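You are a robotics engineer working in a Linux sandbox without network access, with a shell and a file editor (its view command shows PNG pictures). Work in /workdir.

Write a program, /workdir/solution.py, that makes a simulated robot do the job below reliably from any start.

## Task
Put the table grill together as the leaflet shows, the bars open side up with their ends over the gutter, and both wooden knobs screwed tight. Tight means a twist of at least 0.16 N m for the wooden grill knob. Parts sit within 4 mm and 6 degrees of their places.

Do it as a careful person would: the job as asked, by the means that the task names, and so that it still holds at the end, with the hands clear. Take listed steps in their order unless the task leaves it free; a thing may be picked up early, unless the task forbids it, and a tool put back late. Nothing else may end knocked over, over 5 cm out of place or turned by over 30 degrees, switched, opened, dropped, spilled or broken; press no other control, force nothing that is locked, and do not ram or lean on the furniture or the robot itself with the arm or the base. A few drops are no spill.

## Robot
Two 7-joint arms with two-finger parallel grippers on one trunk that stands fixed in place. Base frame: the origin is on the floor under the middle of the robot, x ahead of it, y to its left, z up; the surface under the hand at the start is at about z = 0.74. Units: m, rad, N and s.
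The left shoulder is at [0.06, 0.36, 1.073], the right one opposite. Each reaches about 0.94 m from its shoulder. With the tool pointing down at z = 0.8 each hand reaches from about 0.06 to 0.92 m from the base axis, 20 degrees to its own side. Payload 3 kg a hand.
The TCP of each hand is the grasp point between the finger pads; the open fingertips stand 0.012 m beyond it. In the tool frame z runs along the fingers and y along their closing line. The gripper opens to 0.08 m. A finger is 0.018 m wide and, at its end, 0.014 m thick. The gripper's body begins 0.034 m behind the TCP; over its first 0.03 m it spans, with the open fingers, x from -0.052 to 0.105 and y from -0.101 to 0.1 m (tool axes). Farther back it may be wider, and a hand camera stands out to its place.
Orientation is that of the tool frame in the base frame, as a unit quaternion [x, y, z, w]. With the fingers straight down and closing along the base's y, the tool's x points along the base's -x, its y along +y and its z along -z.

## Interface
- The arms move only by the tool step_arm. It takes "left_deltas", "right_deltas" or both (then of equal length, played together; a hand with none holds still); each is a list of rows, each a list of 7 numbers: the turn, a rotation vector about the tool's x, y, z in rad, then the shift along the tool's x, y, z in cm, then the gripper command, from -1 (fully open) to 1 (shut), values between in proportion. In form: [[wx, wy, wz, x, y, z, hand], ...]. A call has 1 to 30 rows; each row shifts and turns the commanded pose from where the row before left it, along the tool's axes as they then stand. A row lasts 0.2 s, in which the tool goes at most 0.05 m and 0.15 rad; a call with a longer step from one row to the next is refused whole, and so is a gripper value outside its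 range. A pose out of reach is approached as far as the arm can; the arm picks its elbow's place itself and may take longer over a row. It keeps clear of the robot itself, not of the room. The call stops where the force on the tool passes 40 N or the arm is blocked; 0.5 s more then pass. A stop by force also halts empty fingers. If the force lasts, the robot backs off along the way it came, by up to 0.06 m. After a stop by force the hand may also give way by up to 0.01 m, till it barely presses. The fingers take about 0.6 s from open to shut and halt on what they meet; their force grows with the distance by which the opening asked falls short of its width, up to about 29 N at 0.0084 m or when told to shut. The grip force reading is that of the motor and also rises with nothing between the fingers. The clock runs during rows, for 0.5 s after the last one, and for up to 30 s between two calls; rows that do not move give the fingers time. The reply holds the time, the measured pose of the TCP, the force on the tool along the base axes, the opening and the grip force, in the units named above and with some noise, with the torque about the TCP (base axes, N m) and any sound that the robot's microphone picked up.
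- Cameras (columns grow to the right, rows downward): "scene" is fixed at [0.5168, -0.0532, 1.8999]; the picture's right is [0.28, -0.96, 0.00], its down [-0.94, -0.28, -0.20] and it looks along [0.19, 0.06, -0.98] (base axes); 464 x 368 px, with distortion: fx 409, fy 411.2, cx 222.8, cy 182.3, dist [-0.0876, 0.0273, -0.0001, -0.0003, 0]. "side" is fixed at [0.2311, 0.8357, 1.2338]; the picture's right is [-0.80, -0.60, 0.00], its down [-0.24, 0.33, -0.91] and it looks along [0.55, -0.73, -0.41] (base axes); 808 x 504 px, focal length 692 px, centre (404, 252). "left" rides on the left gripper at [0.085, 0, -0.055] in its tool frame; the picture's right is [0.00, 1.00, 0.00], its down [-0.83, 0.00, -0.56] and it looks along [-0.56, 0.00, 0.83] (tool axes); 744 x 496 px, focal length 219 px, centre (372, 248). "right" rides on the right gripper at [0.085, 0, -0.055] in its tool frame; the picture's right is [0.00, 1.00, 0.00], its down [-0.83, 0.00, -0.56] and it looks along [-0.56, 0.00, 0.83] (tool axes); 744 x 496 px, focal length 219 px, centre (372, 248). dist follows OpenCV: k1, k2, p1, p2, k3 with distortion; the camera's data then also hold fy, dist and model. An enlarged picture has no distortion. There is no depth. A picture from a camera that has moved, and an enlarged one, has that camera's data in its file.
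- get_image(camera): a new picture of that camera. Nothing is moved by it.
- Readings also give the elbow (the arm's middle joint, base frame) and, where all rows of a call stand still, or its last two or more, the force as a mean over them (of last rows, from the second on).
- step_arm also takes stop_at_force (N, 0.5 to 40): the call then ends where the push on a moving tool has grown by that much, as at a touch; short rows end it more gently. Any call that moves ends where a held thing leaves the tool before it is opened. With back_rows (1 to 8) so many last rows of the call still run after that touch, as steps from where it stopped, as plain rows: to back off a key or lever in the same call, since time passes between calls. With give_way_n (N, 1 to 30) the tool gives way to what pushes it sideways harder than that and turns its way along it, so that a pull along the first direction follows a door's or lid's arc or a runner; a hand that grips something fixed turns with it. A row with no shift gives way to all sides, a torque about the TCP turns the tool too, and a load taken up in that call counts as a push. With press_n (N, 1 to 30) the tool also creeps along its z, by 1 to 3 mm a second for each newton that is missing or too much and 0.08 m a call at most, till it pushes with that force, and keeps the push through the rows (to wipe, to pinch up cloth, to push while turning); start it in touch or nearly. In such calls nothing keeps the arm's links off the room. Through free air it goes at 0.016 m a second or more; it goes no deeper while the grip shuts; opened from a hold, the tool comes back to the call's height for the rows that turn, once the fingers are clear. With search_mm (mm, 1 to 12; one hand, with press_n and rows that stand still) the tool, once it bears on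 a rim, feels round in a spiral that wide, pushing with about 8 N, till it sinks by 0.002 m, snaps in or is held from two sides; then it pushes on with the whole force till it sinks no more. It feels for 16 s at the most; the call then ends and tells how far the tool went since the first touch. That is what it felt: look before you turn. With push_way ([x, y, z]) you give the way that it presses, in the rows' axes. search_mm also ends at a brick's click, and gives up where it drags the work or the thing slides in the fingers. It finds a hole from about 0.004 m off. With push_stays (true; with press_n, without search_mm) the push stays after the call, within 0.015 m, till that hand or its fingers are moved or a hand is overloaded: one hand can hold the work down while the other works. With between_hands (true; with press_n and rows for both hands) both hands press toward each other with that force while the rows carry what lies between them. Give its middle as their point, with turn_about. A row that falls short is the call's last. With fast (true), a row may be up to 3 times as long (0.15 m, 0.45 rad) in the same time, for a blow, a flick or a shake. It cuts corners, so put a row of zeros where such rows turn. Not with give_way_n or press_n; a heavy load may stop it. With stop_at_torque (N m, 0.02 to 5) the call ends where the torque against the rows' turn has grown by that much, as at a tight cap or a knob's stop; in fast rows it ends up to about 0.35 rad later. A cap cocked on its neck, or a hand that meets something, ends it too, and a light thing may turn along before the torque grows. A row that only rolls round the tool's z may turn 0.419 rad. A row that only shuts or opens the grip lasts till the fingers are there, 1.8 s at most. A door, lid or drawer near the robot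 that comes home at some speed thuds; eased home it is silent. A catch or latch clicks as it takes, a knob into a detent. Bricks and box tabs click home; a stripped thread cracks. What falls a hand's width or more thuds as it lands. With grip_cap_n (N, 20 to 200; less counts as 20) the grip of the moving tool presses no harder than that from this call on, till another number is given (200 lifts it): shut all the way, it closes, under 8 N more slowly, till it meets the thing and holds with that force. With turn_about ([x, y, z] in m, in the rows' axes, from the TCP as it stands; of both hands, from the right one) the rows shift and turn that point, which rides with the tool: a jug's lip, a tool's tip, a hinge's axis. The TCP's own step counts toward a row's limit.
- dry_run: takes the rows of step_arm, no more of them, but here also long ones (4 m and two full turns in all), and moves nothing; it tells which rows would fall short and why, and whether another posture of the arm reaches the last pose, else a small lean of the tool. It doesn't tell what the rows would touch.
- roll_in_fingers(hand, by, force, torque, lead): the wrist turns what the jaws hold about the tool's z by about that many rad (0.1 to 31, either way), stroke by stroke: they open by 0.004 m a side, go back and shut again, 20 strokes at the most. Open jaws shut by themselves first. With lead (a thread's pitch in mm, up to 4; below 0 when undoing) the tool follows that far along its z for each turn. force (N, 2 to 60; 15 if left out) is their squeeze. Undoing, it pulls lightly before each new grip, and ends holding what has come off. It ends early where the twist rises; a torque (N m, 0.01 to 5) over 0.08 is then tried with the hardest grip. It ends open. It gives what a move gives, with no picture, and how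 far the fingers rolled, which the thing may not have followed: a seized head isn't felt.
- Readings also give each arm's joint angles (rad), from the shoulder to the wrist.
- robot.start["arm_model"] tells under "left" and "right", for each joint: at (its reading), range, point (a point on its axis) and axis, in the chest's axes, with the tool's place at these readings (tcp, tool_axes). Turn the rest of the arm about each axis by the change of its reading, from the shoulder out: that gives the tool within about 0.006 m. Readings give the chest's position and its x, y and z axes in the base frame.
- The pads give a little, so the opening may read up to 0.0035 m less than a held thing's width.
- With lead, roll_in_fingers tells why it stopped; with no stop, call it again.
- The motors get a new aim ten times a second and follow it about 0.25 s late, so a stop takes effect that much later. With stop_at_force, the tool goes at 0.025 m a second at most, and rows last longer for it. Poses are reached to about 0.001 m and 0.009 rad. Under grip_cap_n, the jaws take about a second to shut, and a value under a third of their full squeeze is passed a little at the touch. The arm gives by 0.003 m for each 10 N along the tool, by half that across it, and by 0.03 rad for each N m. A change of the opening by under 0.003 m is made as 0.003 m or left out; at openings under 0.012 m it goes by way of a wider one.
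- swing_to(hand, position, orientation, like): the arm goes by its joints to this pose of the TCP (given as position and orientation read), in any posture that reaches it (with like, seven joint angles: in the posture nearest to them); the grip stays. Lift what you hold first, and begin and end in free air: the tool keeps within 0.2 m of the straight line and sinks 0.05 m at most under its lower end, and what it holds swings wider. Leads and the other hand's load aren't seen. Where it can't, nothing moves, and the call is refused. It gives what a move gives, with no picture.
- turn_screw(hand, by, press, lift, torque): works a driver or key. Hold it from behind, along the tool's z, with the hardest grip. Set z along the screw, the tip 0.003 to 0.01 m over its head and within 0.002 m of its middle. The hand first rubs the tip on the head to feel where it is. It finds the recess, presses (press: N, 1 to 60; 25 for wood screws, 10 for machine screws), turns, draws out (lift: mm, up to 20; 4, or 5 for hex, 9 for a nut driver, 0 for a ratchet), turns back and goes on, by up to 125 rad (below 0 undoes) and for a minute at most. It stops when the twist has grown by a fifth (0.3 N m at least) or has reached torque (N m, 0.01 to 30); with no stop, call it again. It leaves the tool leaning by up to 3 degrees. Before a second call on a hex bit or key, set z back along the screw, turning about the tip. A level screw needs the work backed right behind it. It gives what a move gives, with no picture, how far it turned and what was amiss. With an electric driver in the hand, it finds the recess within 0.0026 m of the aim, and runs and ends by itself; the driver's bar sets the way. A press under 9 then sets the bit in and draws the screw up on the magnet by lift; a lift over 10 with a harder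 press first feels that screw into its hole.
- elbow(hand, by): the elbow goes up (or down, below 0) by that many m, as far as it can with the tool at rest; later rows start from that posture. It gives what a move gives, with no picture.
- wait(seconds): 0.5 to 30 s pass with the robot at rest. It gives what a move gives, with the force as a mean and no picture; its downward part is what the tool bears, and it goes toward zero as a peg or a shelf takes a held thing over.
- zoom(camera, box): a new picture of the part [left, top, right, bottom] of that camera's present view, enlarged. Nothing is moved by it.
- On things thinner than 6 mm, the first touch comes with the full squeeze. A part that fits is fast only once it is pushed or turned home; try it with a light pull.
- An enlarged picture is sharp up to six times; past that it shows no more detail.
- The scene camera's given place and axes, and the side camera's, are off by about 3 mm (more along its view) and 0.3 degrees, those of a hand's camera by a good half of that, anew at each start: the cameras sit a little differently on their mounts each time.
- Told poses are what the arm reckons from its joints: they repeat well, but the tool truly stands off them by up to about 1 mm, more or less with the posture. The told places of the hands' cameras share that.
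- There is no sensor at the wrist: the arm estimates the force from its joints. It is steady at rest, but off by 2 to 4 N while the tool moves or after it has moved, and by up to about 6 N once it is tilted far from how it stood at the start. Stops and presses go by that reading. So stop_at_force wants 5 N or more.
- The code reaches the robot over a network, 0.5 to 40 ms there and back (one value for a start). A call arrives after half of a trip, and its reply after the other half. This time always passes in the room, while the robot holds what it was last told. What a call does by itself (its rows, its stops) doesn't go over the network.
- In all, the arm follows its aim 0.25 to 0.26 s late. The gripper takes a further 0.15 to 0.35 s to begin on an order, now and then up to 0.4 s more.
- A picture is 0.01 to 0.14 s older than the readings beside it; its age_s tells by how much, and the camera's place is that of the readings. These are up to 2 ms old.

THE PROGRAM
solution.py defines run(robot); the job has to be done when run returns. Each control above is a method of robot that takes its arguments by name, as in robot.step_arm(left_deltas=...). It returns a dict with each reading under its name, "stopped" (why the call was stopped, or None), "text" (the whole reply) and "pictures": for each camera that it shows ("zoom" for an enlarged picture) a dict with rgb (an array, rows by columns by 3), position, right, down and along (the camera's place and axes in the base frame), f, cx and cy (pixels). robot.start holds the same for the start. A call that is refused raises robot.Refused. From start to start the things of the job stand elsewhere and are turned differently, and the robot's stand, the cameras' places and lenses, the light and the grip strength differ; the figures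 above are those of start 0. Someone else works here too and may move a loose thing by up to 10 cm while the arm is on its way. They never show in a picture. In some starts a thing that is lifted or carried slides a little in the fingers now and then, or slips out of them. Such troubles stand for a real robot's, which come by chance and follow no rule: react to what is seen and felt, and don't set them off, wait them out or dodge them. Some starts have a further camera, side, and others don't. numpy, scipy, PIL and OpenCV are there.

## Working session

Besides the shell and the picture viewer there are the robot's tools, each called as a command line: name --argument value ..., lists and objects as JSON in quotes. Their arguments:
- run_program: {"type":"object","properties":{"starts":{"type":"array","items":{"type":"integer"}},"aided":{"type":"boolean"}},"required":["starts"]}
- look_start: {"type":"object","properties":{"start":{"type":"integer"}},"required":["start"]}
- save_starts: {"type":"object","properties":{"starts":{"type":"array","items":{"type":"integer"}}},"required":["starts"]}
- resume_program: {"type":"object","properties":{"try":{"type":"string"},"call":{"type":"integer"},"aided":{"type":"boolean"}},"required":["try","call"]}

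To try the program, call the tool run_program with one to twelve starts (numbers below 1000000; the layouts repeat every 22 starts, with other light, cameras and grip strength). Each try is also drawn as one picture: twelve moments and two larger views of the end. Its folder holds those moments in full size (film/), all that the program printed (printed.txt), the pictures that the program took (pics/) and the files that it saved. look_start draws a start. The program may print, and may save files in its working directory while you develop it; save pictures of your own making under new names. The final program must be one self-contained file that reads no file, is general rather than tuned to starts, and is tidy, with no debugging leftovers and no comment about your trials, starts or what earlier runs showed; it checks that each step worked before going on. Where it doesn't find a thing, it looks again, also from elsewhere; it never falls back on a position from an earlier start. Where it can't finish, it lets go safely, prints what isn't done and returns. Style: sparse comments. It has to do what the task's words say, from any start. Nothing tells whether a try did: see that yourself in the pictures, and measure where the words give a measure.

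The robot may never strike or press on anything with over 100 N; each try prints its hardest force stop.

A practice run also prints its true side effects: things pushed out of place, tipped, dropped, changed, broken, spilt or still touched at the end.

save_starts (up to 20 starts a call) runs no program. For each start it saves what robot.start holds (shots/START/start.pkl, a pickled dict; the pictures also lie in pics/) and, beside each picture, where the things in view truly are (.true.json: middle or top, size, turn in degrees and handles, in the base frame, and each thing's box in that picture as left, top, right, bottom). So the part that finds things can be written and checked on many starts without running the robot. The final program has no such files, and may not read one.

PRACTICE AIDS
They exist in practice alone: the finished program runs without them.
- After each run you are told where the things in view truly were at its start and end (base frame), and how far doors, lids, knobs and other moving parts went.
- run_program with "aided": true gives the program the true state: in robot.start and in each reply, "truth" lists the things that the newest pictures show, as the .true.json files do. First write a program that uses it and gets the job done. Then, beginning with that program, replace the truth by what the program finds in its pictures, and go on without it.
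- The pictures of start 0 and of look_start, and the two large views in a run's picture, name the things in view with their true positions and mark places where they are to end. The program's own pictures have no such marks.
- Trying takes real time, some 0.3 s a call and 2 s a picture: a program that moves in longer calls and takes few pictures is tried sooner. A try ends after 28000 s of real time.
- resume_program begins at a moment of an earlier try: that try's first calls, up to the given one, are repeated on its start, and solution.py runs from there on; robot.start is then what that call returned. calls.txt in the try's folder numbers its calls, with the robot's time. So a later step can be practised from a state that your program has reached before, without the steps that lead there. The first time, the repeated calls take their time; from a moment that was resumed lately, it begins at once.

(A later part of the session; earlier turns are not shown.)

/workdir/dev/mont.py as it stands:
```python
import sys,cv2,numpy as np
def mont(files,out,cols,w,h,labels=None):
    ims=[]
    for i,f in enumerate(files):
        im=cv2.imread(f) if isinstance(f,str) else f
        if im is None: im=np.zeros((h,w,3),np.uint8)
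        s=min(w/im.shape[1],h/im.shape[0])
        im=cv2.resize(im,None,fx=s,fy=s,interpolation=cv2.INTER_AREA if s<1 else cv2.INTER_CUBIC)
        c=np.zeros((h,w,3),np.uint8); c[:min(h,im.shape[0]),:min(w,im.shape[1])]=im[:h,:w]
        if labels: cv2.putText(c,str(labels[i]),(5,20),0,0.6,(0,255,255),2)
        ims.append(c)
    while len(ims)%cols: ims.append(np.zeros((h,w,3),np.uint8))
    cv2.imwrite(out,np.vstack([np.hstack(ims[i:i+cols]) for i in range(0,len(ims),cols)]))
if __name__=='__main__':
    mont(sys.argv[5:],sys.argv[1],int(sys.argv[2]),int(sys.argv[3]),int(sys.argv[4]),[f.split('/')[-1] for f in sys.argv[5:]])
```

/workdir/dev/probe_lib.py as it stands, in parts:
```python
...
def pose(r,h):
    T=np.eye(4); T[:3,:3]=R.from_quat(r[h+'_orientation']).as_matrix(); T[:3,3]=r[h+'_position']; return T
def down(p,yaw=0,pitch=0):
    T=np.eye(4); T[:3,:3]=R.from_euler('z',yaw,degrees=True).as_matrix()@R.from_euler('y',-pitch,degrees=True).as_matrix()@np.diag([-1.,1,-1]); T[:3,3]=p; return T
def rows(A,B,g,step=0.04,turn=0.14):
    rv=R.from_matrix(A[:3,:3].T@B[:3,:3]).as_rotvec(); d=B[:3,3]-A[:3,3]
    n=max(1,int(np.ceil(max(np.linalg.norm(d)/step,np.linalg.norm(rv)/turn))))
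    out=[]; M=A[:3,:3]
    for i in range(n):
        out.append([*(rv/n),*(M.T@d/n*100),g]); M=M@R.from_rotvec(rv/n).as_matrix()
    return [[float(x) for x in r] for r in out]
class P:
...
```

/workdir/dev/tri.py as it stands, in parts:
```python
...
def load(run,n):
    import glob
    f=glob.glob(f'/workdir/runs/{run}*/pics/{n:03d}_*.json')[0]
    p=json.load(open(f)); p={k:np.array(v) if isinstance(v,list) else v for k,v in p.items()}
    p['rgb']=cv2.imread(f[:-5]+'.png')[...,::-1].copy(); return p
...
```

```bash
cd /workdir; cat dev/summ2.py; python3 dev/summ2.py
```

```text
import json,pickle,numpy as np
for s in range(26):
    st=pickle.load(open(f'shots/{s}/start.pkl','rb'))
    seen={}
    for c in st['pictures']:
        t=json.load(open(f'shots/{s}/pics/000_{c}.true.json'))
        for th in t['things']:
            seen[(th['name'],tuple(th['centre']))]=th
    print('== ',s,len(seen),'side' in st['pictures'],st['left_position'],st['right_position'])
    by={}
    for k,th in sorted(seen.items()):
        by.setdefault(th['name'].split()[-1],[]).append('(%d,%d,%d|%d%s)'%(*(np.array(th['centre'])*1000),th['yaw'],' t%d'%th['tilt'] if th['tilt'] else ''))
    print('  ',' '.join(k+':'+''.join(v) for k,v in by.items()))
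==  0 16 True [0.5871, 0.3775, 1.1038] [0.5284, -0.2052, 1.0943]
   brick:(678,-412,763|-90)(678,-348,763|-90)(822,-413,763|-90)(822,-349,763|-90) gutter:(751,-294,762|0) bar:(815,305,766|-90)(815,343,766|-90)(815,381,766|-90)(815,419,766|-90)(815,457,766|-90)(816,495,766|-90) bearer:(751,-246,766|0)(751,-209,766|0) body:(674,47,781|-96) knob:(637,344,767|-73 t90)(637,431,767|129 t90)
==  1 16 True [0.5607, 0.2537, 1.0891] [0.537, -0.1298, 1.0545]
   brick:(728,-408,763|-90)(728,-344,763|-90)(872,-408,763|-90)(872,-344,763|-90) gutter:(800,-290,762|0) bar:(852,492,766|-89)(853,454,766|-89)(854,416,766|-89)(855,378,766|-89)(856,302,766|-89)(856,340,766|-89) bearer:(800,-242,766|0)(800,-205,766|0) body:(746,74,781|-159) knob:(660,456,767|132 t90)(702,344,777|-179)
==  2 16 True [0.5253, 0.3466, 1.1055] [0.6198, -0.1118, 1.0247]
   brick:(678,-358,763|-90)(678,-294,763|-90)(822,-358,763|-90)(822,-294,763|-90) gutter:(750,-240,762|0) bar:(581,536,748|-178)(813,535,766|-89)(814,459,766|-89)(815,383,766|-89)(815,421,766|-89)(816,345,766|-89) bearer:(750,-192,766|0)(750,-155,766|0) body:(675,76,781|-90) knob:(648,333,767|150 t90)(652,520,767|-26 t90)
==  3 16 True [0.5875, 0.1777, 1.0498] [0.5319, -0.305, 1.047]
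   brick:(678,-508,763|-90)(678,-444,763|-90)(822,-508,763|-90)(822,-444,763|-90) gutter:(750,-390,762|0) bar:(806,388,766|-86)(808,350,766|-86)(811,312,766|-86)(814,275,766|-86)(817,237,766|-86)(819,199,766|-86) bearer:(750,-342,766|0)(750,-305,766|0) body:(719,-138,781|-3) knob:(623,320,767|49 t90)(625,240,767|-61 t90)
==  4 16 True [0.5791, 0.1194, 1.0815] [0.5028, -0.344, 1.0674]
   brick:(678,-558,763|-90)(678,-494,763|-90)(822,-558,763|-90)(822,-494,763|-90) gutter:(750,-440,762|0) bar:(585,327,748|170)(799,256,766|-89)(799,294,766|-89)(800,180,766|-89)(800,218,766|-89)(801,142,766|-89) bearer:(750,-392,766|0)(750,-355,766|0) body:(703,-124,781|-90) knob:(659,196,767|-90 t90)(828,345,767|79 t90)
==  5 16 True [0.3812, 0.6306, 1.011] [0.6075, -0.2555, 1.0753]
   brick:(678,-508,763|-90)(678,-444,763|-90)(822,-508,763|-90)(822,-444,763|-90) gutter:(750,-390,762|0) bar:(795,190,766|-90)(795,228,766|-90)(795,266,766|-90)(795,304,766|-90)(795,342,766|-90)(795,380,766|-90) bearer:(750,-342,766|0)(750,-305,766|0) body:(701,-61,781|-82) knob:(566,329,756|3 t90)(647,203,767|-40 t90)
==  6 16 True [0.5587, 0.2977, 1.1012] [0.6208, -0.1405, 1.0604]
   brick:(678,-358,763|-90)(678,-294,763|-90)(822,-358,763|-90)(822,-294,763|-90) gutter:(750,-240,762|0) bar:(769,344,766|-90)(769,382,766|-90)(769,420,766|-90)(769,458,766|-90)(769,496,766|-90)(769,534,766|-90) bearer:(750,-192,766|0)(750,-155,766|0) body:(721,84,781|-91) knob:(614,347,767|-36 t90)(624,546,767|-115 t90)
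==  7 16 True [0.5806, 0.2745, 1.1058] [0.5725, -0.1911, 1.0276]
   brick:(728,-408,763|-90)(728,-344,763|-90)(872,-408,763|-90)(872,-344,763|-90) gutter:(800,-290,762|0) bar:(834,301,766|-91)(834,339,766|-91)(835,377,766|-91)(836,415,766|-91)(837,453,766|-91)(837,491,766|-91) bearer:(800,-242,766|0)(800,-205,766|0) body:(803,36,781|88) knob:(626,263,756|-109 t90)(657,339,767|-123 t90)
==  8 16 True [0.5488, 0.2309, 1.0041] [0.5734, -0.2132, 1.0351]
   brick:(678,-508,763|-90)(678,-444,763|-90)(822,-508,763|-90)(822,-444,763|-90) gutter:(750,-390,762|0) bar:(775,380,766|-89)(776,266,766|-89)(776,304,766|-89)(776,342,766|-89)(777,190,766|-89)(777,228,766|-89) bearer:(750,-342,766|0)(750,-305,766|0) body:(691,-61,781|-86) knob:(624,234,777|-179)(624,313,767|1 t90)
==  9 16 True [0.5313, 0.2889, 1.0443] [0.5056, -0.2479, 1.0319]
   brick:(678,-458,763|-90)(678,-394,763|-90)(822,-458,763|-90)(822,-394,763|-90) gutter:(750,-340,762|0) bar:(805,436,766|-86)(808,398,766|-86)(811,360,766|-86)(813,322,766|-86)(816,284,766|-86)(819,246,766|-86) bearer:(750,-292,766|0)(750,-255,766|0) body:(727,4,781|178) knob:(590,358,756|61 t90)(625,287,767|-179 t90)
==  10 16 True [0.4972, 0.2041, 1.101] [0.3724, -0.6404, 1.0063]
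   brick:(728,-458,763|-90)(728,-394,763|-90)(872,-458,763|-90)(872,-394,763|-90) gutter:(800,-340,762|0) bar:(848,253,766|-91)(849,291,766|-91)(849,329,766|-91)(850,367,766|-91)(850,405,766|-91)(851,443,766|-91) bearer:(800,-292,766|0)(800,-255,766|0) body:(767,-14,781|97) knob:(670,247,767|-155 t90)(687,439,767|-90 t90)
==  11 16 True [0.5129, 0.1363, 1.0274] [0.5258, -0.3402, 1.056]
   brick:(681,-496,763|-89)(683,-560,763|-89)(825,-492,763|-89)(827,-556,763|-89) gutter:(752,-440,762|1) bar:(763,344,766|-84)(767,307,766|-84)(771,269,766|-84)(776,231,766|-84)(780,193,766|-84)(784,155,766|-84) bearer:(750,-355,766|1)(751,-392,766|1) body:(740,-181,781|-1) knob:(623,235,767|137 t90)(627,184,777|-174)
==  12 16 True [0.6115, 0.2279, 1.1078] [0.619, -0.1849, 1.0949]
   brick:(655,-460,763|-90)(655,-396,763|-90)(799,-460,763|-90)(799,-396,763|-90) gutter:(727,-342,762|0) bar:(756,256,766|-102)(764,293,766|-102)(772,330,766|-102)(780,367,766|-102)(788,404,766|-102)(796,442,766|-102) bearer:(726,-294,766|0)(726,-257,766|0) body:(738,41,781|-1) knob:(581,439,760|108 t101)(608,180,756|92 t90)
==  13 16 True [0.5263, 0.2194, 1.0556] [0.5283, -0.2043, 1.0899]
   brick:(728,-508,763|-90)(728,-444,763|-90)(872,-508,763|-90)(872,-444,763|-90) gutter:(800,-390,762|0) bar:(845,190,766|-90)(845,228,766|-90)(845,266,766|-90)(845,304,766|-90)(845,342,766|-90)(845,380,766|-90) bearer:(800,-342,766|0)(800,-305,766|0) body:(760,-64,781|-94) knob:(669,209,767|143 t90)(699,285,767|102 t90)
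==  14 16 True [0.5843, 0.3072, 1.0309] [0.6256, -0.1983, 1.0108]
   brick:(728,-408,763|-90)(728,-344,763|-90)(872,-408,763|-90)(872,-344,763|-90) gutter:(800,-290,762|0) bar:(833,484,766|-87)(835,446,766|-87)(837,408,766|-87)(839,370,766|-87)(841,332,766|-87)(844,294,766|-87) bearer:(800,-242,766|0)(800,-205,766|0) body:(770,33,781|178) knob:(641,475,767|28 t90)(694,209,756|-86 t90)
==  15 16 True [0.6253, 0.3003, 1.0538] [0.6325, -0.2134, 1.0234]
   brick:(678,-408,763|-90)(678,-344,763|-90)(822,-408,763|-90)(822,-344,763|-90) gutter:(750,-290,762|0) bar:(795,290,766|-90)(795,328,766|-90)(795,366,766|-90)(795,404,766|-90)(795,442,766|-90)(795,480,766|-90) bearer:(750,-242,766|0)(750,-205,766|0) body:(734,52,781|-90) knob:(613,322,767|-102 t90)(613,439,767|44 t90)
==  16 16 True [0.515, 0.2171, 1.0325] [0.589, -0.3638, 1.0456]
   brick:(678,-558,763|-90)(678,-494,763|-90)(822,-558,763|-90)(896,-263,752|-161) gutter:(750,-440,762|0) bar:(805,342,766|-89)(806,266,766|-89)(806,304,766|-89)(807,228,766|-89)(808,152,766|-89)(808,190,766|-89) bearer:(750,-392,766|0)(750,-355,766|0) body:(712,-117,781|-92) knob:(546,222,756|48 t90)(631,137,767|61 t90)
==  17 16 True [0.6481, 0.2628, 1.0834] [0.5362, -0.2134, 1.0502]
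   brick:(640,-457,762|-86 t10)(728,-394,763|-90)(872,-458,763|-90)(872,-394,763|-90) gutter:(800,-340,762|0) bar:(845,240,766|-90)(845,278,766|-90)(845,316,766|-90)(845,354,766|-90)(845,392,766|-90)(845,430,766|-90) bearer:(800,-292,766|0)(800,-255,766|0) body:(733,-7,781|-93) knob:(685,361,767|23 t90)(691,250,767|-53 t90)
==  18 16 True [0.6172, 0.3047, 1.0074] [0.561, -0.1736, 1.0923]
   brick:(728,-458,763|-90)(728,-394,763|-90)(872,-458,763|-90)(872,-394,763|-90) gutter:(800,-340,762|0) bar:(851,241,766|-95)(854,279,766|-95)(857,317,766|-95)(860,354,766|-95)(863,392,766|-95)(866,430,766|-95) bearer:(800,-292,766|0)(800,-255,766|0) body:(771,-20,781|-93) knob:(665,264,767|37 t90)(696,418,767|-19 t90)
==  19 16 True [0.3222, 0.6885, 1.02] [0.5795, -0.117, 1.0846]
   brick:(667,-355,763|-92)(670,-291,763|-92)(811,-360,763|-92)(813,-297,763|-92) gutter:(743,-240,762|-2) bar:(795,340,766|-90)(795,378,766|-90)(795,416,766|-90)(795,454,766|-90)(795,492,766|-90)(795,530,766|-90) bearer:(745,-192,766|-2)(747,-155,766|-2) body:(738,88,781|-94) knob:(562,473,756|110 t90)(650,364,767|115 t90)
==  20 16 True [0.646, 0.2637, 1.0926] [0.4696, -0.2556, 1.069]
   brick:(670,-515,763|-90)(670,-451,763|-90)(814,-515,763|-90)(814,-451,763|-90) gutter:(852,-380,762|-179) bar:(568,315,748|4)(795,190,766|-90)(795,228,766|-90)(795,266,766|-90)(795,342,766|-90)(795,380,766|-90) bearer:(743,-349,766|0)(743,-312,766|0) body:(735,-53,781|-85) knob:(645,196,767|6 t90)(657,311,767|-30 t90)
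==  21 16 True [0.5374, 0.1759, 1.0127] [0.4834, -0.2311, 1.067]
   brick:(728,-508,763|-90)(728,-444,763|-90)(872,-508,763|-90)(872,-444,763|-90) gutter:(800,-390,762|0) bar:(813,390,766|-86)(816,352,766|-86)(819,314,766|-86)(822,276,766|-86)(825,238,766|-86)(827,200,766|-86) bearer:(800,-342,766|0)(800,-305,766|0) body:(746,-63,781|-42) knob:(635,288,767|-171 t90)(650,180,767|178 t90)
==  22 16 True [0.5369, 0.3548, 1.0542] [0.6212, -0.1329, 1.0338]
   brick:(678,-412,763|-90)(678,-348,763|-90)(822,-413,763|-90)(822,-349,763|-90) gutter:(751,-294,762|0) bar:(815,305,766|-90)(815,343,766|-90)(815,381,766|-90)(815,419,766|-90)(815,457,766|-90)(816,495,766|-90) bearer:(751,-246,766|0)(751,-209,766|0) body:(674,47,781|-96) knob:(637,344,767|-73 t90)(637,431,767|129 t90)
==  23 16 True [0.5305, 0.2874, 1.0666] [0.6293, -0.1664, 1.0564]
   brick:(728,-408,763|-90)(728,-344,763|-90)(872,-408,763|-90)(872,-344,763|-90) gutter:(800,-290,762|0) bar:(852,493,766|-89)(853,455,766|-89)(854,417,766|-89)(855,341,766|-89)(855,379,766|-89)(856,303,766|-89) bearer:(800,-242,766|0)(800,-205,766|0) body:(746,74,781|-159) knob:(660,456,767|132 t90)(702,344,777|-179)
==  24 16 True [0.3235, 0.687, 1.0259] [0.6092, -0.1574, 1.0854]
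   brick:(678,-358,763|-90)(678,-294,763|-90)(822,-358,763|-90)(822,-294,763|-90) gutter:(750,-240,762|0) bar:(581,536,748|-178)(813,535,766|-89)(814,459,766|-89)(815,383,766|-89)(815,421,766|-89)(816,345,766|-89) bearer:(750,-192,766|0)(750,-155,766|0) body:(675,76,781|-90) knob:(648,333,767|150 t90)(652,520,767|-26 t90)
==  25 16 True [0.5326, 0.1339, 1.0064] [0.4945, -0.2057, 1.0919]
   brick:(678,-508,763|-90)(678,-444,763|-90)(822,-508,763|-90)(822,-444,763|-90) gutter:(750,-390,762|0) bar:(806,388,766|-86)(808,350,766|-86)(811,312,766|-86)(814,275,766|-86)(817,237,766|-86)(819,199,766|-86) bearer:(750,-342,766|0)(750,-305,766|0) body:(719,-138,781|-3) knob:(623,320,767|49 t90)(625,240,767|-61 t90)
```

```bash
cd /workdir; python3 dev/mont.py out/m1.png 2 800 520 start0/pics/000_scene.png start0/pics/000_side.png start0/pics/000_left.png start0/pics/000_right.png; python3 - <<'E'
import pickle,numpy as np
st=pickle.load(open('/workdir/shots/0/start.pkl','rb'))
print(st.keys()); print(st['arm_model']); print({k:(v if k!='rgb' else v.shape) for k,v in st['pictures']['scene'].items()})
E
ls runs/006_start0/pics | tr '\n' ' '; ls runs/003_start0/pics | tr '\n' ' '
```

```text
dict_keys(['stopped', 'text', 'time_s', 'left_position', 'left_orientation', 'left_contact_force', 'left_wrist_torque', 'left_grip_width', 'left_finger_force', 'left_joint angles', 'left_elbow', 'right_position', 'right_orientation', 'right_contact_force', 'right_wrist_torque', 'right_grip_width', 'right_finger_force', 'right_joint angles', 'right_elbow', 'chest position', 'chest axes', 'pictures', 'arm_model'])
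{'left': {'at': [-0.02845, -0.0836, -0.00471, 2.08131, -0.00035, 1.14406, -0.03246], 'range': [[-2.86234, 2.86234], [-1.72788, 1.72788], [-2.86234, 2.86234], [0.10472, 3.03687], [-2.86234, 2.86234], [-0.57596, 3.12414], [-3.64774, 2.07694]], 'point': [[0.06, 0.36, 0.0], [0.06, 0.36, 0.0], [0.0336, 0.3593, 0.3149], [0.1158, 0.362, 0.3218], [0.4993, 0.3746, 0.2379], [0.4993, 0.3746, 0.2379], [0.5872, 0.3775, 0.1308]], 'axis': [[0.0, 0.0, -1.0], [-0.0284, 0.9996, 0.0], [0.0835, 0.0024, -0.9965], [-0.0331, 0.9995, -0.0004], [-0.9097, -0.0299, 0.4141], [-0.0329, 0.9995, 0.0], [0.0002, 0.0, 1.0]], 'slides': [False, False, False, False, False, False, False], 'tcp': [0.5872, 0.3775, 0.0308], 'tool_axes': [[-1.0, -0.0004, 0.0002], [-0.0004, 1.0, 0.0], [-0.0002, 0.0, -1.0]]}, 'right': {'at': [0.22323, -0.18151, 0.09163, 2.21412, 0.01815, 1.10654, 0.30561], 'range': [[-2.86234, 2.86234], [-1.72788, 1.72788], [-2.86234, 2.86234], [0.10472, 3.03687], [-2.86234, 2.86234], [-0.57596, 3.12414], [-3.64774, 2.07694]], 'point': [[0.06, -0.36, 0.0], [0.06, -0.36, 0.0], [0.0044, -0.3726, 0.3108], [0.0815, -0.3474, 0.3256], [0.4439, -0.2316, 0.2281], [0.4439, -0.2316, 0.2281], [0.528, -0.2051, 0.1213]], 'axis': [[0.0, 0.0, 1.0], [-0.2214, 0.9752, 0.0], [-0.176, -0.04, 0.9836], [-0.3083, 0.9512, -0.0165], [0.8536, 0.2689, -0.4462], [-0.3006, 0.9538, -0.0002], [0.0017, 0.0003, -1.0]], 'slides': [False, False, False, False, False, False, False], 'tcp': [0.5282, -0.2051, 0.0213], 'tool_axes': [[-1.0, 0.0003, -0.0017], [0.0003, 1.0, 0.0003], [0.0017, 0.0003, -1.0]]}}
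{'position': array([ 0.5168, -0.0532,  1.8999]), 'right': array([ 0.2833, -0.959 ,  0.    ]), 'down': array([-0.9398, -0.2776, -0.1994]), 'along': array([ 0.1912,  0.0565, -0.9799]), 'f': 409.0, 'cx': 222.8, 'cy': 182.3, 'fy': 411.2, 'dist': array([-0.0876,  0.0273, -0.0001, -0.0003,  0.    ]), 'model': 'radial', 'age_s': 0.047, 'rgb': (368, 464, 3)}
000_left.json 000_left.png 000_right.json 000_right.png 000_scene.json 000_scene.png 000_side.json 000_side.png 003_right.json 003_right.png 004_zoom.json 004_zoom.png 005_zoom.json 005_zoom.png 006_zoom.json 006_zoom.png 007_zoom.json 007_zoom.png 008_zoom.json 008_zoom.png 011_right.json 011_right.png 012_zoom.json 012_zoom.png 013_zoom.json 013_zoom.png 014_zoom.json 014_zoom.png 015_zoom.json 015_zoom.png 019_right.json 019_right.png 020_zoom.json 020_zoom.png 021_zoom.json 021_zoom.png 022_zoom.json 022_zoom.png 023_zoom.json 023_zoom.png 025_right.json 025_right.png 026_zoom.json 026_zoom.png 027_zoom.json 027_zoom.png 028_zoom.json 028_zoom.png 032_right.json 032_right.png 033_zoom.json 033_zoom.png 035_right.json 035_right.png 036_zoom.json 036_zoom.png 037_zoom.json 037_zoom.png 040_right.json 040_right.png 041_zoom.json 041_zoom.png 045_left.json 045_left.png 046_zoom.json 046_zoom.png 047_zoom.json 047_zoom.png 048_zoom.json 048_zoom.png 050_left.json 050_left.png 051_zoom.json 051_zoom.png 052_zoom.json 052_zoom.png 053_zoom.json 053_zoom.png 057_left.json 057_left.png 058_zoom.json 058_zoom.png 059_zoom.json 059_zoom.png 060_zoom.json 060_zoom.png 062_left.json 062_left.png 063_zoom.json 063_zoom.png 064_zoom.json 064_zoom.png 066_left.json 066_left.png 067_zoom.json 067_zoom.png 000_left.json 000_left.png 000_right.json 000_right.png 000_scene.json 000_scene.png 000_side.json 000_side.png 001_zoom.json 001_zoom.png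 002_zoom.json 002_zoom.png 003_zoom.json 003_zoom.png 004_zoom.json 004_zoom.png 005_zoom.json 005_zoom.png 006_zoom.json 006_zoom.png 007_zoom.json 007_zoom.png 008_zoom.json 008_zoom.png 009_zoom.json 009_zoom.png 010_zoom.json 010_zoom.png 011_zoom.json 011_zoom.png 012_zoom.json 012_zoom.png 013_zoom.json 013_zoom.png 014_zoom.json 014_zoom.png 015_zoom.json 015_zoom.png 
```

View /workdir/out/m1.png

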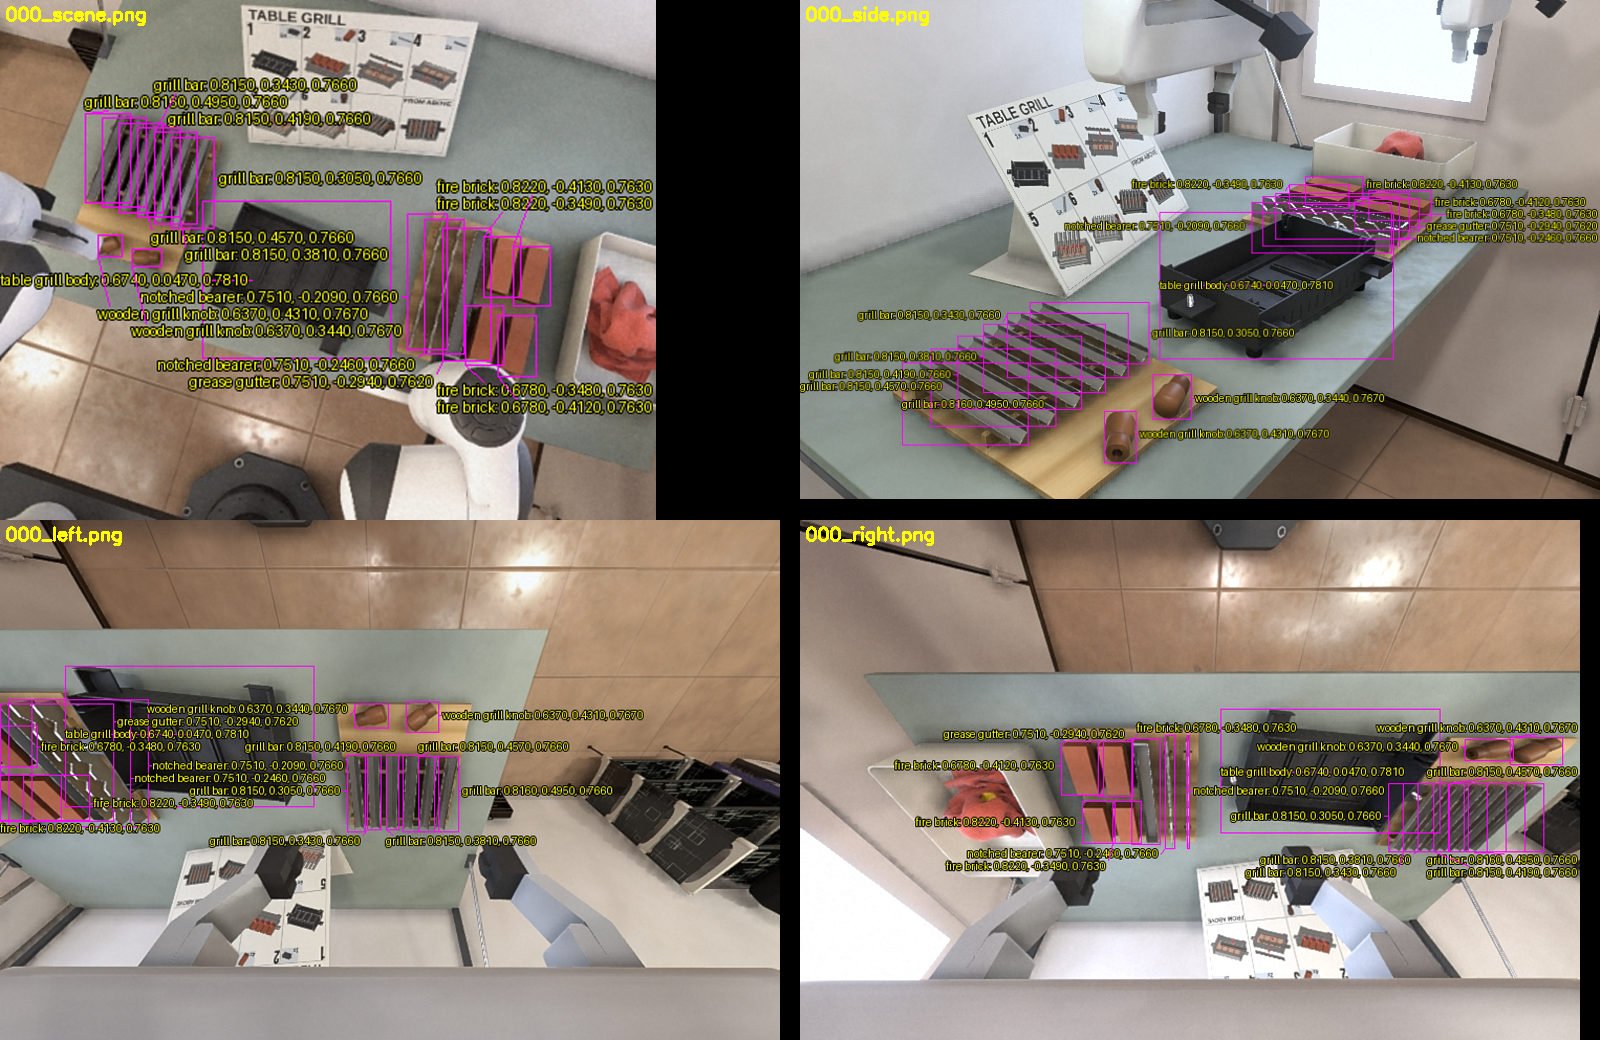

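```bash
cd /workdir
cat dev/probe_lib.py > solution.py; cat >> solution.py <<'E'

def both(s,A,B):
    T={'left':A,'right':B}; n=max(len(rows(pose(s.r,h),T[h],-1,0.045,0.14)) for h in T)
    rr={}
    for h in T:
        a=pose(s.r,h); rv=R.from_matrix(a[:3,:3].T@T[h][:3,:3]).as_rotvec(); d=T[h][:3,3]-a[:3,3]; M=a[:3,:3]; o=[]
        for i in range(n):
            o.append([float(x) for x in [*(rv/n),*(M.T@d/n*100),-1]]); M=M@R.from_rotvec(rv/n).as_matrix()
        rr[h+'_deltas']=o
    s.r=s.robot.step_arm(**rr)
def run(robot):
    s=P(robot); log={'start':{k:v for k,v in robot.start.items() if k!='pictures'},'shots':[]}
    def z(tag,cam,box):
        r=robot.zoom(camera=cam,box=[int(b) for b in box]); p=r['pictures']['zoom']
        ok,buf=cv2.imencode('.png',p['rgb'][...,::-1])
        log['shots'].append(dict(tag=tag,cam=cam,box=box,pic={k:v for k,v in p.items() if k!='rgb'},png=buf,truth=r.get('truth'),read={k:v for k,v in s.r.items() if k not in('pictures','arm_model','truth')}))
    both(s,down([.36,.42,1.02],-45,30),down([.36,-.42,1.02],45,30))
    p=robot.start['pictures']['scene']; H,W=p['rgb'].shape[:2]
    X=np.array([[x,y,.76] for x in np.arange(.49,1.0,.02) for y in np.arange(-.68,.69,.02)])-p['position']
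    C=np.stack([X@p['right'],X@p['down'],X@p['along']],1)
    uv=cv2.projectPoints(C,np.zeros(3),np.zeros(3),np.array([[p['f'],0,p['cx']],[0,p.get('fy',p['f']),p['cy']],[0,0,1]]),np.array(p.get('dist',np.zeros(5))))[0][:,0]
    uv=uv[(uv>0).all(1)&(uv[:,0]<W)&(uv[:,1]<H)]
    k=1150/p['f']; w,h=int(W/k),int(H/k); lo,hi=uv.min(0),uv.max(0)
    nx,ny=np.ceil((hi-lo-6)/[w-6,h-6]).astype(int)
    for i in range(nx):
        for j in range(ny):
            a=int(np.clip(lo[0]+i*(w-6),0,W-w)); b=int(np.clip(lo[1]+j*(h-6),0,H-h))
            if ((uv[:,0]>a+3)&(uv[:,0]<a+w-3)&(uv[:,1]>b+3)&(uv[:,1]<b+h-3)).sum()>12: z('tile','scene',[a,b,a+w,b+h])
    for hd in ('left','right'):
        z('watch',hd,[252,150,492,310]); z('fingers',hd,[222,270,522,430])
    both(s,down([.75,.33,1.02],0,-12),down([.75,-.33,1.02],0,-12))
    for hd in ('left','right'):
        z('top',hd,[150,0,594,330])
    both(s,down([.70,.16,1.0],0,-8),down([.70,-.16,1.0],0,-8))
    z('mid','left',[250,0,694,330]) ; z('mid','right',[50,0,494,330])
    pickle.dump(log,open('survey.pkl','wb'))
    print([(o['tag'],cv2.imdecode(o['png'],1).shape[:2]) for o in log['shots']], s.r['time_s'],s.r['left_position'],s.r['right_position'])
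E
```

```text
(no output)
```

run_program --starts '[0,1]' --aided true

```text
start 0: the program ran to its end; ended at 8 s after 20 calls; force stops 0; side effects: none; picture: runs/009_start0/film.png
truly, at the start (base frame, m): table grill body middle [0.674, 0.047, 0.781], turned -96.0 degrees; grill bar middle [0.816, 0.495, 0.766], turned -90.0 degrees; grill bar middle [0.815, 0.457, 0.766], turned -90.0 degrees; grill bar middle [0.815, 0.419, 0.766], turned -90.0 degrees; grill bar middle [0.815, 0.381, 0.766], turned -90.0 degrees; grill bar middle [0.815, 0.343, 0.766], turned -90.0 degrees; grill bar middle [0.815, 0.305, 0.766], turned -90.0 degrees; notched bearer middle [0.751, -0.209, 0.766], turned 0.0 degrees; notched bearer middle [0.751, -0.246, 0.766], turned 0.0 degrees; grease gutter middle [0.751, -0.294, 0.762], turned 0.0 degrees; fire brick middle [0.678, -0.348, 0.763], turned -90.0 degrees; fire brick middle [0.678, -0.412, 0.763], turned -90.0 degrees; fire brick middle [0.822, -0.349, 0.763], turned -90.0 degrees; fire brick middle [0.822, -0.413, 0.763], turned -90.0 degrees; wooden grill knob middle [0.637, 0.431, 0.767], turned 129.0 degrees; wooden grill knob middle [0.637, 0.344, 0.767], turned -73.0 degrees
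truly, at the end (base frame, m): table grill body middle [0.674, 0.047, 0.781], turned -96.0 degrees; grill bar middle [0.816, 0.495, 0.766], turned -90.0 degrees; grill bar middle [0.815, 0.457, 0.766], turned -90.0 degrees; grill bar middle [0.815, 0.419, 0.766], turned -90.0 degrees; grill bar middle [0.815, 0.381, 0.766], turned -90.0 degrees; grill bar middle [0.815, 0.343, 0.766], turned -90.0 degrees; grill bar middle [0.815, 0.305, 0.766], turned -90.0 degrees; notched bearer middle [0.751, -0.209, 0.766], turned 0.0 degrees; notched bearer middle [0.751, -0.246, 0.766], turned 0.0 degrees; grease gutter middle [0.751, -0.294, 0.762], turned 0.0 degrees; fire brick middle [0.678, -0.348, 0.763], turned -90.0 degrees; fire brick middle [0.678, -0.412, 0.763], turned -90.0 degrees; fire brick middle [0.822, -0.349, 0.763], turned -90.0 degrees; fire brick middle [0.822, -0.413, 0.763], turned -90.0 degrees; wooden grill knob middle [0.637, 0.431, 0.767], turned 129.0 degrees; wooden grill knob middle [0.637, 0.344, 0.767], turned -73.0 degrees
[('tile', (374, 464)), ('tile', (374, 464)), ('tile', (374, 464)), ('tile', (374, 464)), ('tile', (374, 464)), ('tile', (374, 464)), ('tile', (374, 464)), ('tile', (374, 464)), ('tile', (374, 464)), ('watch', (496, 744)), ('fingers', (496, 744)), ('watch', (496, 744)), ('fingers', (496, 744)), ('top', (496, 744)), ('top', (496, 744)), ('mid', (496, 744)), ('mid', (496, 744))] 8.3 [0.7008, 0.1597, 1.0002] [0.7009, -0.1607, 1.0002]

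start 1: the program ran to its end; ended at 8 s after 20 calls; force stops 0; side effects: none; picture: runs/009_start1/film.png
truly, at the start (base frame, m): table grill body middle [0.746, 0.074, 0.781], turned -159.0 degrees; grill bar middle [0.852, 0.492, 0.766], turned -89.0 degrees; grill bar middle [0.853, 0.454, 0.766], turned -89.0 degrees; grill bar middle [0.854, 0.416, 0.766], turned -89.0 degrees; grill bar middle [0.855, 0.378, 0.766], turned -89.0 degrees; grill bar middle [0.856, 0.34, 0.766], turned -89.0 degrees; grill bar middle [0.856, 0.302, 0.766], turned -89.0 degrees; notched bearer middle [0.8, -0.205, 0.766], turned 0.0 degrees; notched bearer middle [0.8, -0.242, 0.766], turned 0.0 degrees; grease gutter middle [0.8, -0.29, 0.762], turned 0.0 degrees; fire brick middle [0.728, -0.344, 0.763], turned -90.0 degrees; fire brick middle [0.728, -0.408, 0.763], turned -90.0 degrees; fire brick middle [0.872, -0.344, 0.763], turned -90.0 degrees; fire brick middle [0.872, -0.408, 0.763], turned -90.0 degrees; wooden grill knob middle [0.66, 0.456, 0.767], turned 132.0 degrees; wooden grill knob middle [0.702, 0.344, 0.777], turned -179.0 degrees
truly, at the end (base frame, m): table grill body middle [0.746, 0.074, 0.781], turned -159.0 degrees; grill bar middle [0.852, 0.492, 0.766], turned -89.0 degrees; grill bar middle [0.853, 0.454, 0.766], turned -89.0 degrees; grill bar middle [0.854, 0.416, 0.766], turned -89.0 degrees; grill bar middle [0.855, 0.378, 0.766], turned -89.0 degrees; grill bar middle [0.856, 0.34, 0.766], turned -89.0 degrees; grill bar middle [0.856, 0.302, 0.766], turned -89.0 degrees; notched bearer middle [0.8, -0.205, 0.766], turned 0.0 degrees; notched bearer middle [0.8, -0.242, 0.766], turned 0.0 degrees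; grease gutter middle [0.8, -0.29, 0.762], turned 0.0 degrees; fire brick middle [0.728, -0.344, 0.763], turned -90.0 degrees; fire brick middle [0.728, -0.408, 0.763], turned -90.0 degrees; fire brick middle [0.872, -0.344, 0.763], turned -90.0 degrees; fire brick middle [0.872, -0.408, 0.763], turned -90.0 degrees; wooden grill knob middle [0.66, 0.456, 0.767], turned 132.0 degrees; wooden grill knob middle [0.702, 0.344, 0.777], turned -179.0 degrees
[('tile', (374, 464)), ('tile', (374, 464)), ('tile', (374, 464)), ('tile', (374, 464)), ('tile', (374, 464)), ('tile', (374, 464)), ('tile', (374, 464)), ('tile', (374, 464)), ('tile', (374, 464)), ('watch', (496, 744)), ('fingers', (496, 744)), ('watch', (496, 744)), ('fingers', (496, 744)), ('top', (496, 744)), ('top', (496, 744)), ('mid', (496, 744)), ('mid', (496, 744))] 7.8 [0.7005, 0.1597, 1.0004] [0.6999, -0.1602, 1.0002]
```

```bash
cd /workdir; cat > dev/sv.py <<'E'
import pickle,glob,cv2,numpy as np
def survey(n):
    f=sorted(glob.glob(f'/workdir/runs/*_start{n}/survey.pkl'))[-1]; L=pickle.load(open(f,'rb'))
    for o in L['shots']: o['pic']['rgb']=cv2.imdecode(o['png'],1)[...,::-1].copy()
    return L
E
cd dev; python3 -c "
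from sv import *; from mont import mont
L=survey(1); mont([o['pic']['rgb'][...,::-1] for o in L['shots']],'../out/m1.png',5,400,300,[o['tag'] for o in L['shots']])
for o in L['shots']: print(o['tag'],o['box'],{k:o['pic'][k] for k in ('f','cx','cy','age_s')},o['pic']['along'])
print(L['shots'][0]['truth'][:1])
"; cat ../runs/009_start1/calls.txt | head -30; ls -la --time-style=full-iso ../runs/009_start*/ | head -30
```

```text
tile [91, 122, 213, 218] {'f': 1129.4, 'cx': 500.5, 'cy': 233.4, 'age_s': 0.044} [ 0.1601 -0.2978 -0.9411]
tile [91, 212, 213, 308] {'f': 1116.5, 'cx': 500.1, 'cy': -105.1, 'age_s': 0.074} [ 0.1601 -0.2978 -0.9411]
tile [91, 272, 213, 368] {'f': 1098.0, 'cx': 499.3, 'cy': -325.9, 'age_s': 0.094} [ 0.1601 -0.2978 -0.9411]
tile [207, 32, 329, 128] {'f': 1118.9, 'cx': 59.4, 'cy': 571.4, 'age_s': 0.057} [ 0.1601 -0.2978 -0.9411]
tile [207, 122, 329, 218] {'f': 1137.6, 'cx': 59.4, 'cy': 233.6, 'age_s': 0.077} [ 0.1601 -0.2978 -0.9411]
tile [207, 212, 329, 308] {'f': 1125.4, 'cx': 59.4, 'cy': -106.2, 'age_s': 0.097} [ 0.1601 -0.2978 -0.9411]
tile [207, 272, 329, 368] {'f': 1105.7, 'cx': 59.8, 'cy': -328.2, 'age_s': 0.061} [ 0.1601 -0.2978 -0.9411]
tile [323, 32, 445, 128] {'f': 1049.0, 'cx': -351.3, 'cy': 555.4, 'age_s': 0.091} [ 0.1601 -0.2978 -0.9411]
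tile [323, 122, 445, 218] {'f': 1069.1, 'cx': -357.0, 'cy': 231.9, 'age_s': 0.044} [ 0.1601 -0.2978 -0.9411]
watch [252, 150, 492, 310] {'f': 678.5, 'cx': 372.0, 'cy': 303.8, 'age_s': 0.047} [ 0.6399 -0.6361 -0.4311]
fingers [222, 270, 522, 430] {'f': 542.8, 'cx': 372.0, 'cy': -5.0, 'age_s': 0.03} [ 0.6399 -0.6361 -0.4311]
watch [252, 150, 492, 310] {'f': 678.5, 'cx': 372.0, 'cy': 303.8, 'age_s': 0.021} [ 0.6387  0.6362 -0.4328]
fingers [222, 270, 522, 430] {'f': 542.8, 'cx': 372.0, 'cy': -5.0, 'age_s': 0.028} [ 0.6387  0.6362 -0.4328]
top [150, 0, 594, 330] {'f': 329.0, 'cx': 372.0, 'cy': 372.8, 'age_s': 0.035} [ 0.3723  0.0013 -0.9282]
top [150, 0, 594, 330] {'f': 329.0, 'cx': 372.0, 'cy': 372.8, 'age_s': 0.026} [ 3.788e-01 -1.000e-04 -9.255e-01]
mid [250, 0, 694, 330] {'f': 329.0, 'cx': 221.7, 'cy': 372.8, 'age_s': 0.041} [ 0.4495 -0.0033 -0.8932]
mid [50, 0, 494, 330] {'f': 329.0, 'cx': 522.3, 'cy': 372.8, 'age_s': 0.022} [ 0.4463 -0.0037 -0.8949]
[{'name': 'table grill body', 'centre': [0.746, 0.074, 0.781], 'size': [0.384, 0.211, 0.082], 'yaw': -159.0, 'tilt': 0, 'foot_top_z': [0.74, 0.822]}]
1 3.2 s step_arm
2 3.2 s zoom
3 3.2 s zoom
4 3.2 s zoom
5 3.3 s zoom
6 3.3 s zoom
7 3.3 s zoom
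8 3.3 s zoom
9 3.4 s zoom
10 3.4 s zoom
11 3.4 s zoom
12 3.5 s zoom
13 3.5 s zoom
14 3.5 s zoom
15 6.3 s step_arm
16 6.3 s zoom
17 6.3 s zoom
18 7.8 s step_arm
19 7.8 s zoom
20 7.9 s zoom
../runs/009_start0/:
total 7204
drwxr-xr-x  4 agent agent    4096 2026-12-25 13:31:33.711292963 +0000 .
drwxr-xr-x 10 agent agent    4096 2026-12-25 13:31:15.559292299 +0000 ..
-rw-r--r--  1 agent agent     283 1970-01-01 00:00:00.000000000 +0000 calls.txt
drwxr-xr-x  2 agent agent    4096 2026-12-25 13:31:33.695292962 +0000 film
-rw-r--r--  1 agent agent 1018790 1970-01-01 00:00:00.000000000 +0000 film.png
drwxr-xr-x  2 agent agent    4096 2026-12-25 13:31:28.595655515 +0000 pics
-rw-r--r--  1 agent agent     434 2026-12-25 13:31:28.731292781 +0000 printed.txt
-rw-r--r--  1 agent agent    4579 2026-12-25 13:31:15.565678591 +0000 solution.py
-rw-r--r--  1 agent agent 6321430 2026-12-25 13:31:28.639292777 +0000 survey.pkl

../runs/009_start1/:
total 6544
drwxr-xr-x  4 agent agent    4096 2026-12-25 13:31:33.459292954 +0000 .
drwxr-xr-x 10 agent agent    4096 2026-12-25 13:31:15.559292299 +0000 ..
-rw-r--r--  1 agent agent     283 1970-01-01 00:00:00.000000000 +0000 calls.txt
drwxr-xr-x  2 agent agent    4096 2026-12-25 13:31:33.447292953 +0000 film
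-rw-r--r--  1 agent agent  993815 1970-01-01 00:00:00.000000000 +0000 film.png
drwxr-xr-x  2 agent agent    4096 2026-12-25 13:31:28.711894978 +0000 pics
-rw-r--r--  1 agent agent     434 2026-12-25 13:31:28.839292785 +0000 printed.txt
-rw-r--r--  1 agent agent    4579 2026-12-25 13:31:15.369655703 +0000 solution.py
-rw-r--r--  1 agent agent 5672087 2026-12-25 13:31:28.751292782 +0000 survey.pkl
```

View /workdir/out/m1.png

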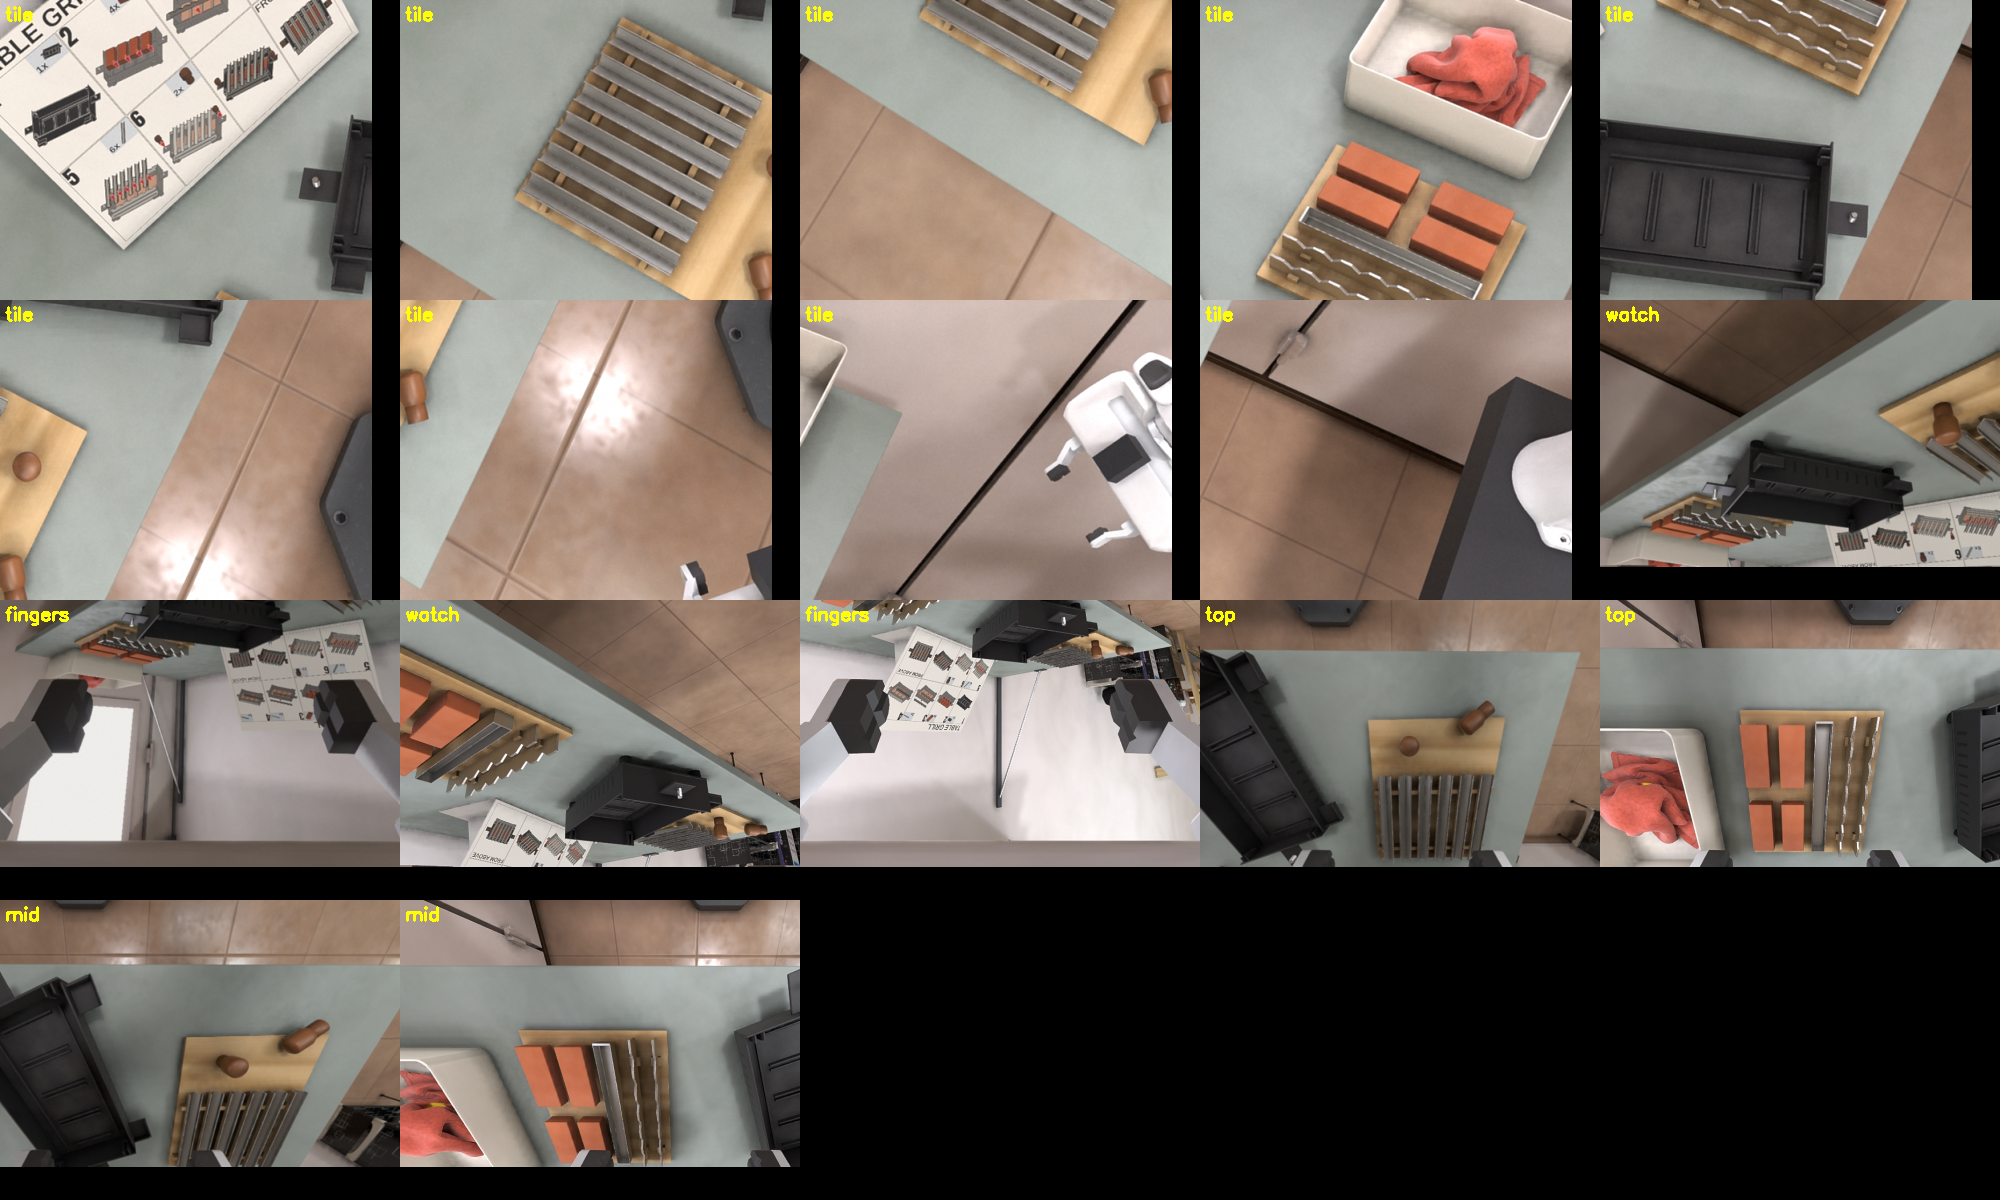

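```bash
cd /workdir; sed -i 's/^    print(\[(o\[.tag.\].*$//' solution.py; tail -3 solution.py
```

```text
    z('mid','left',[250,0,694,330]) ; z('mid','right',[50,0,494,330])
    pickle.dump(log,open('survey.pkl','wb'))
```

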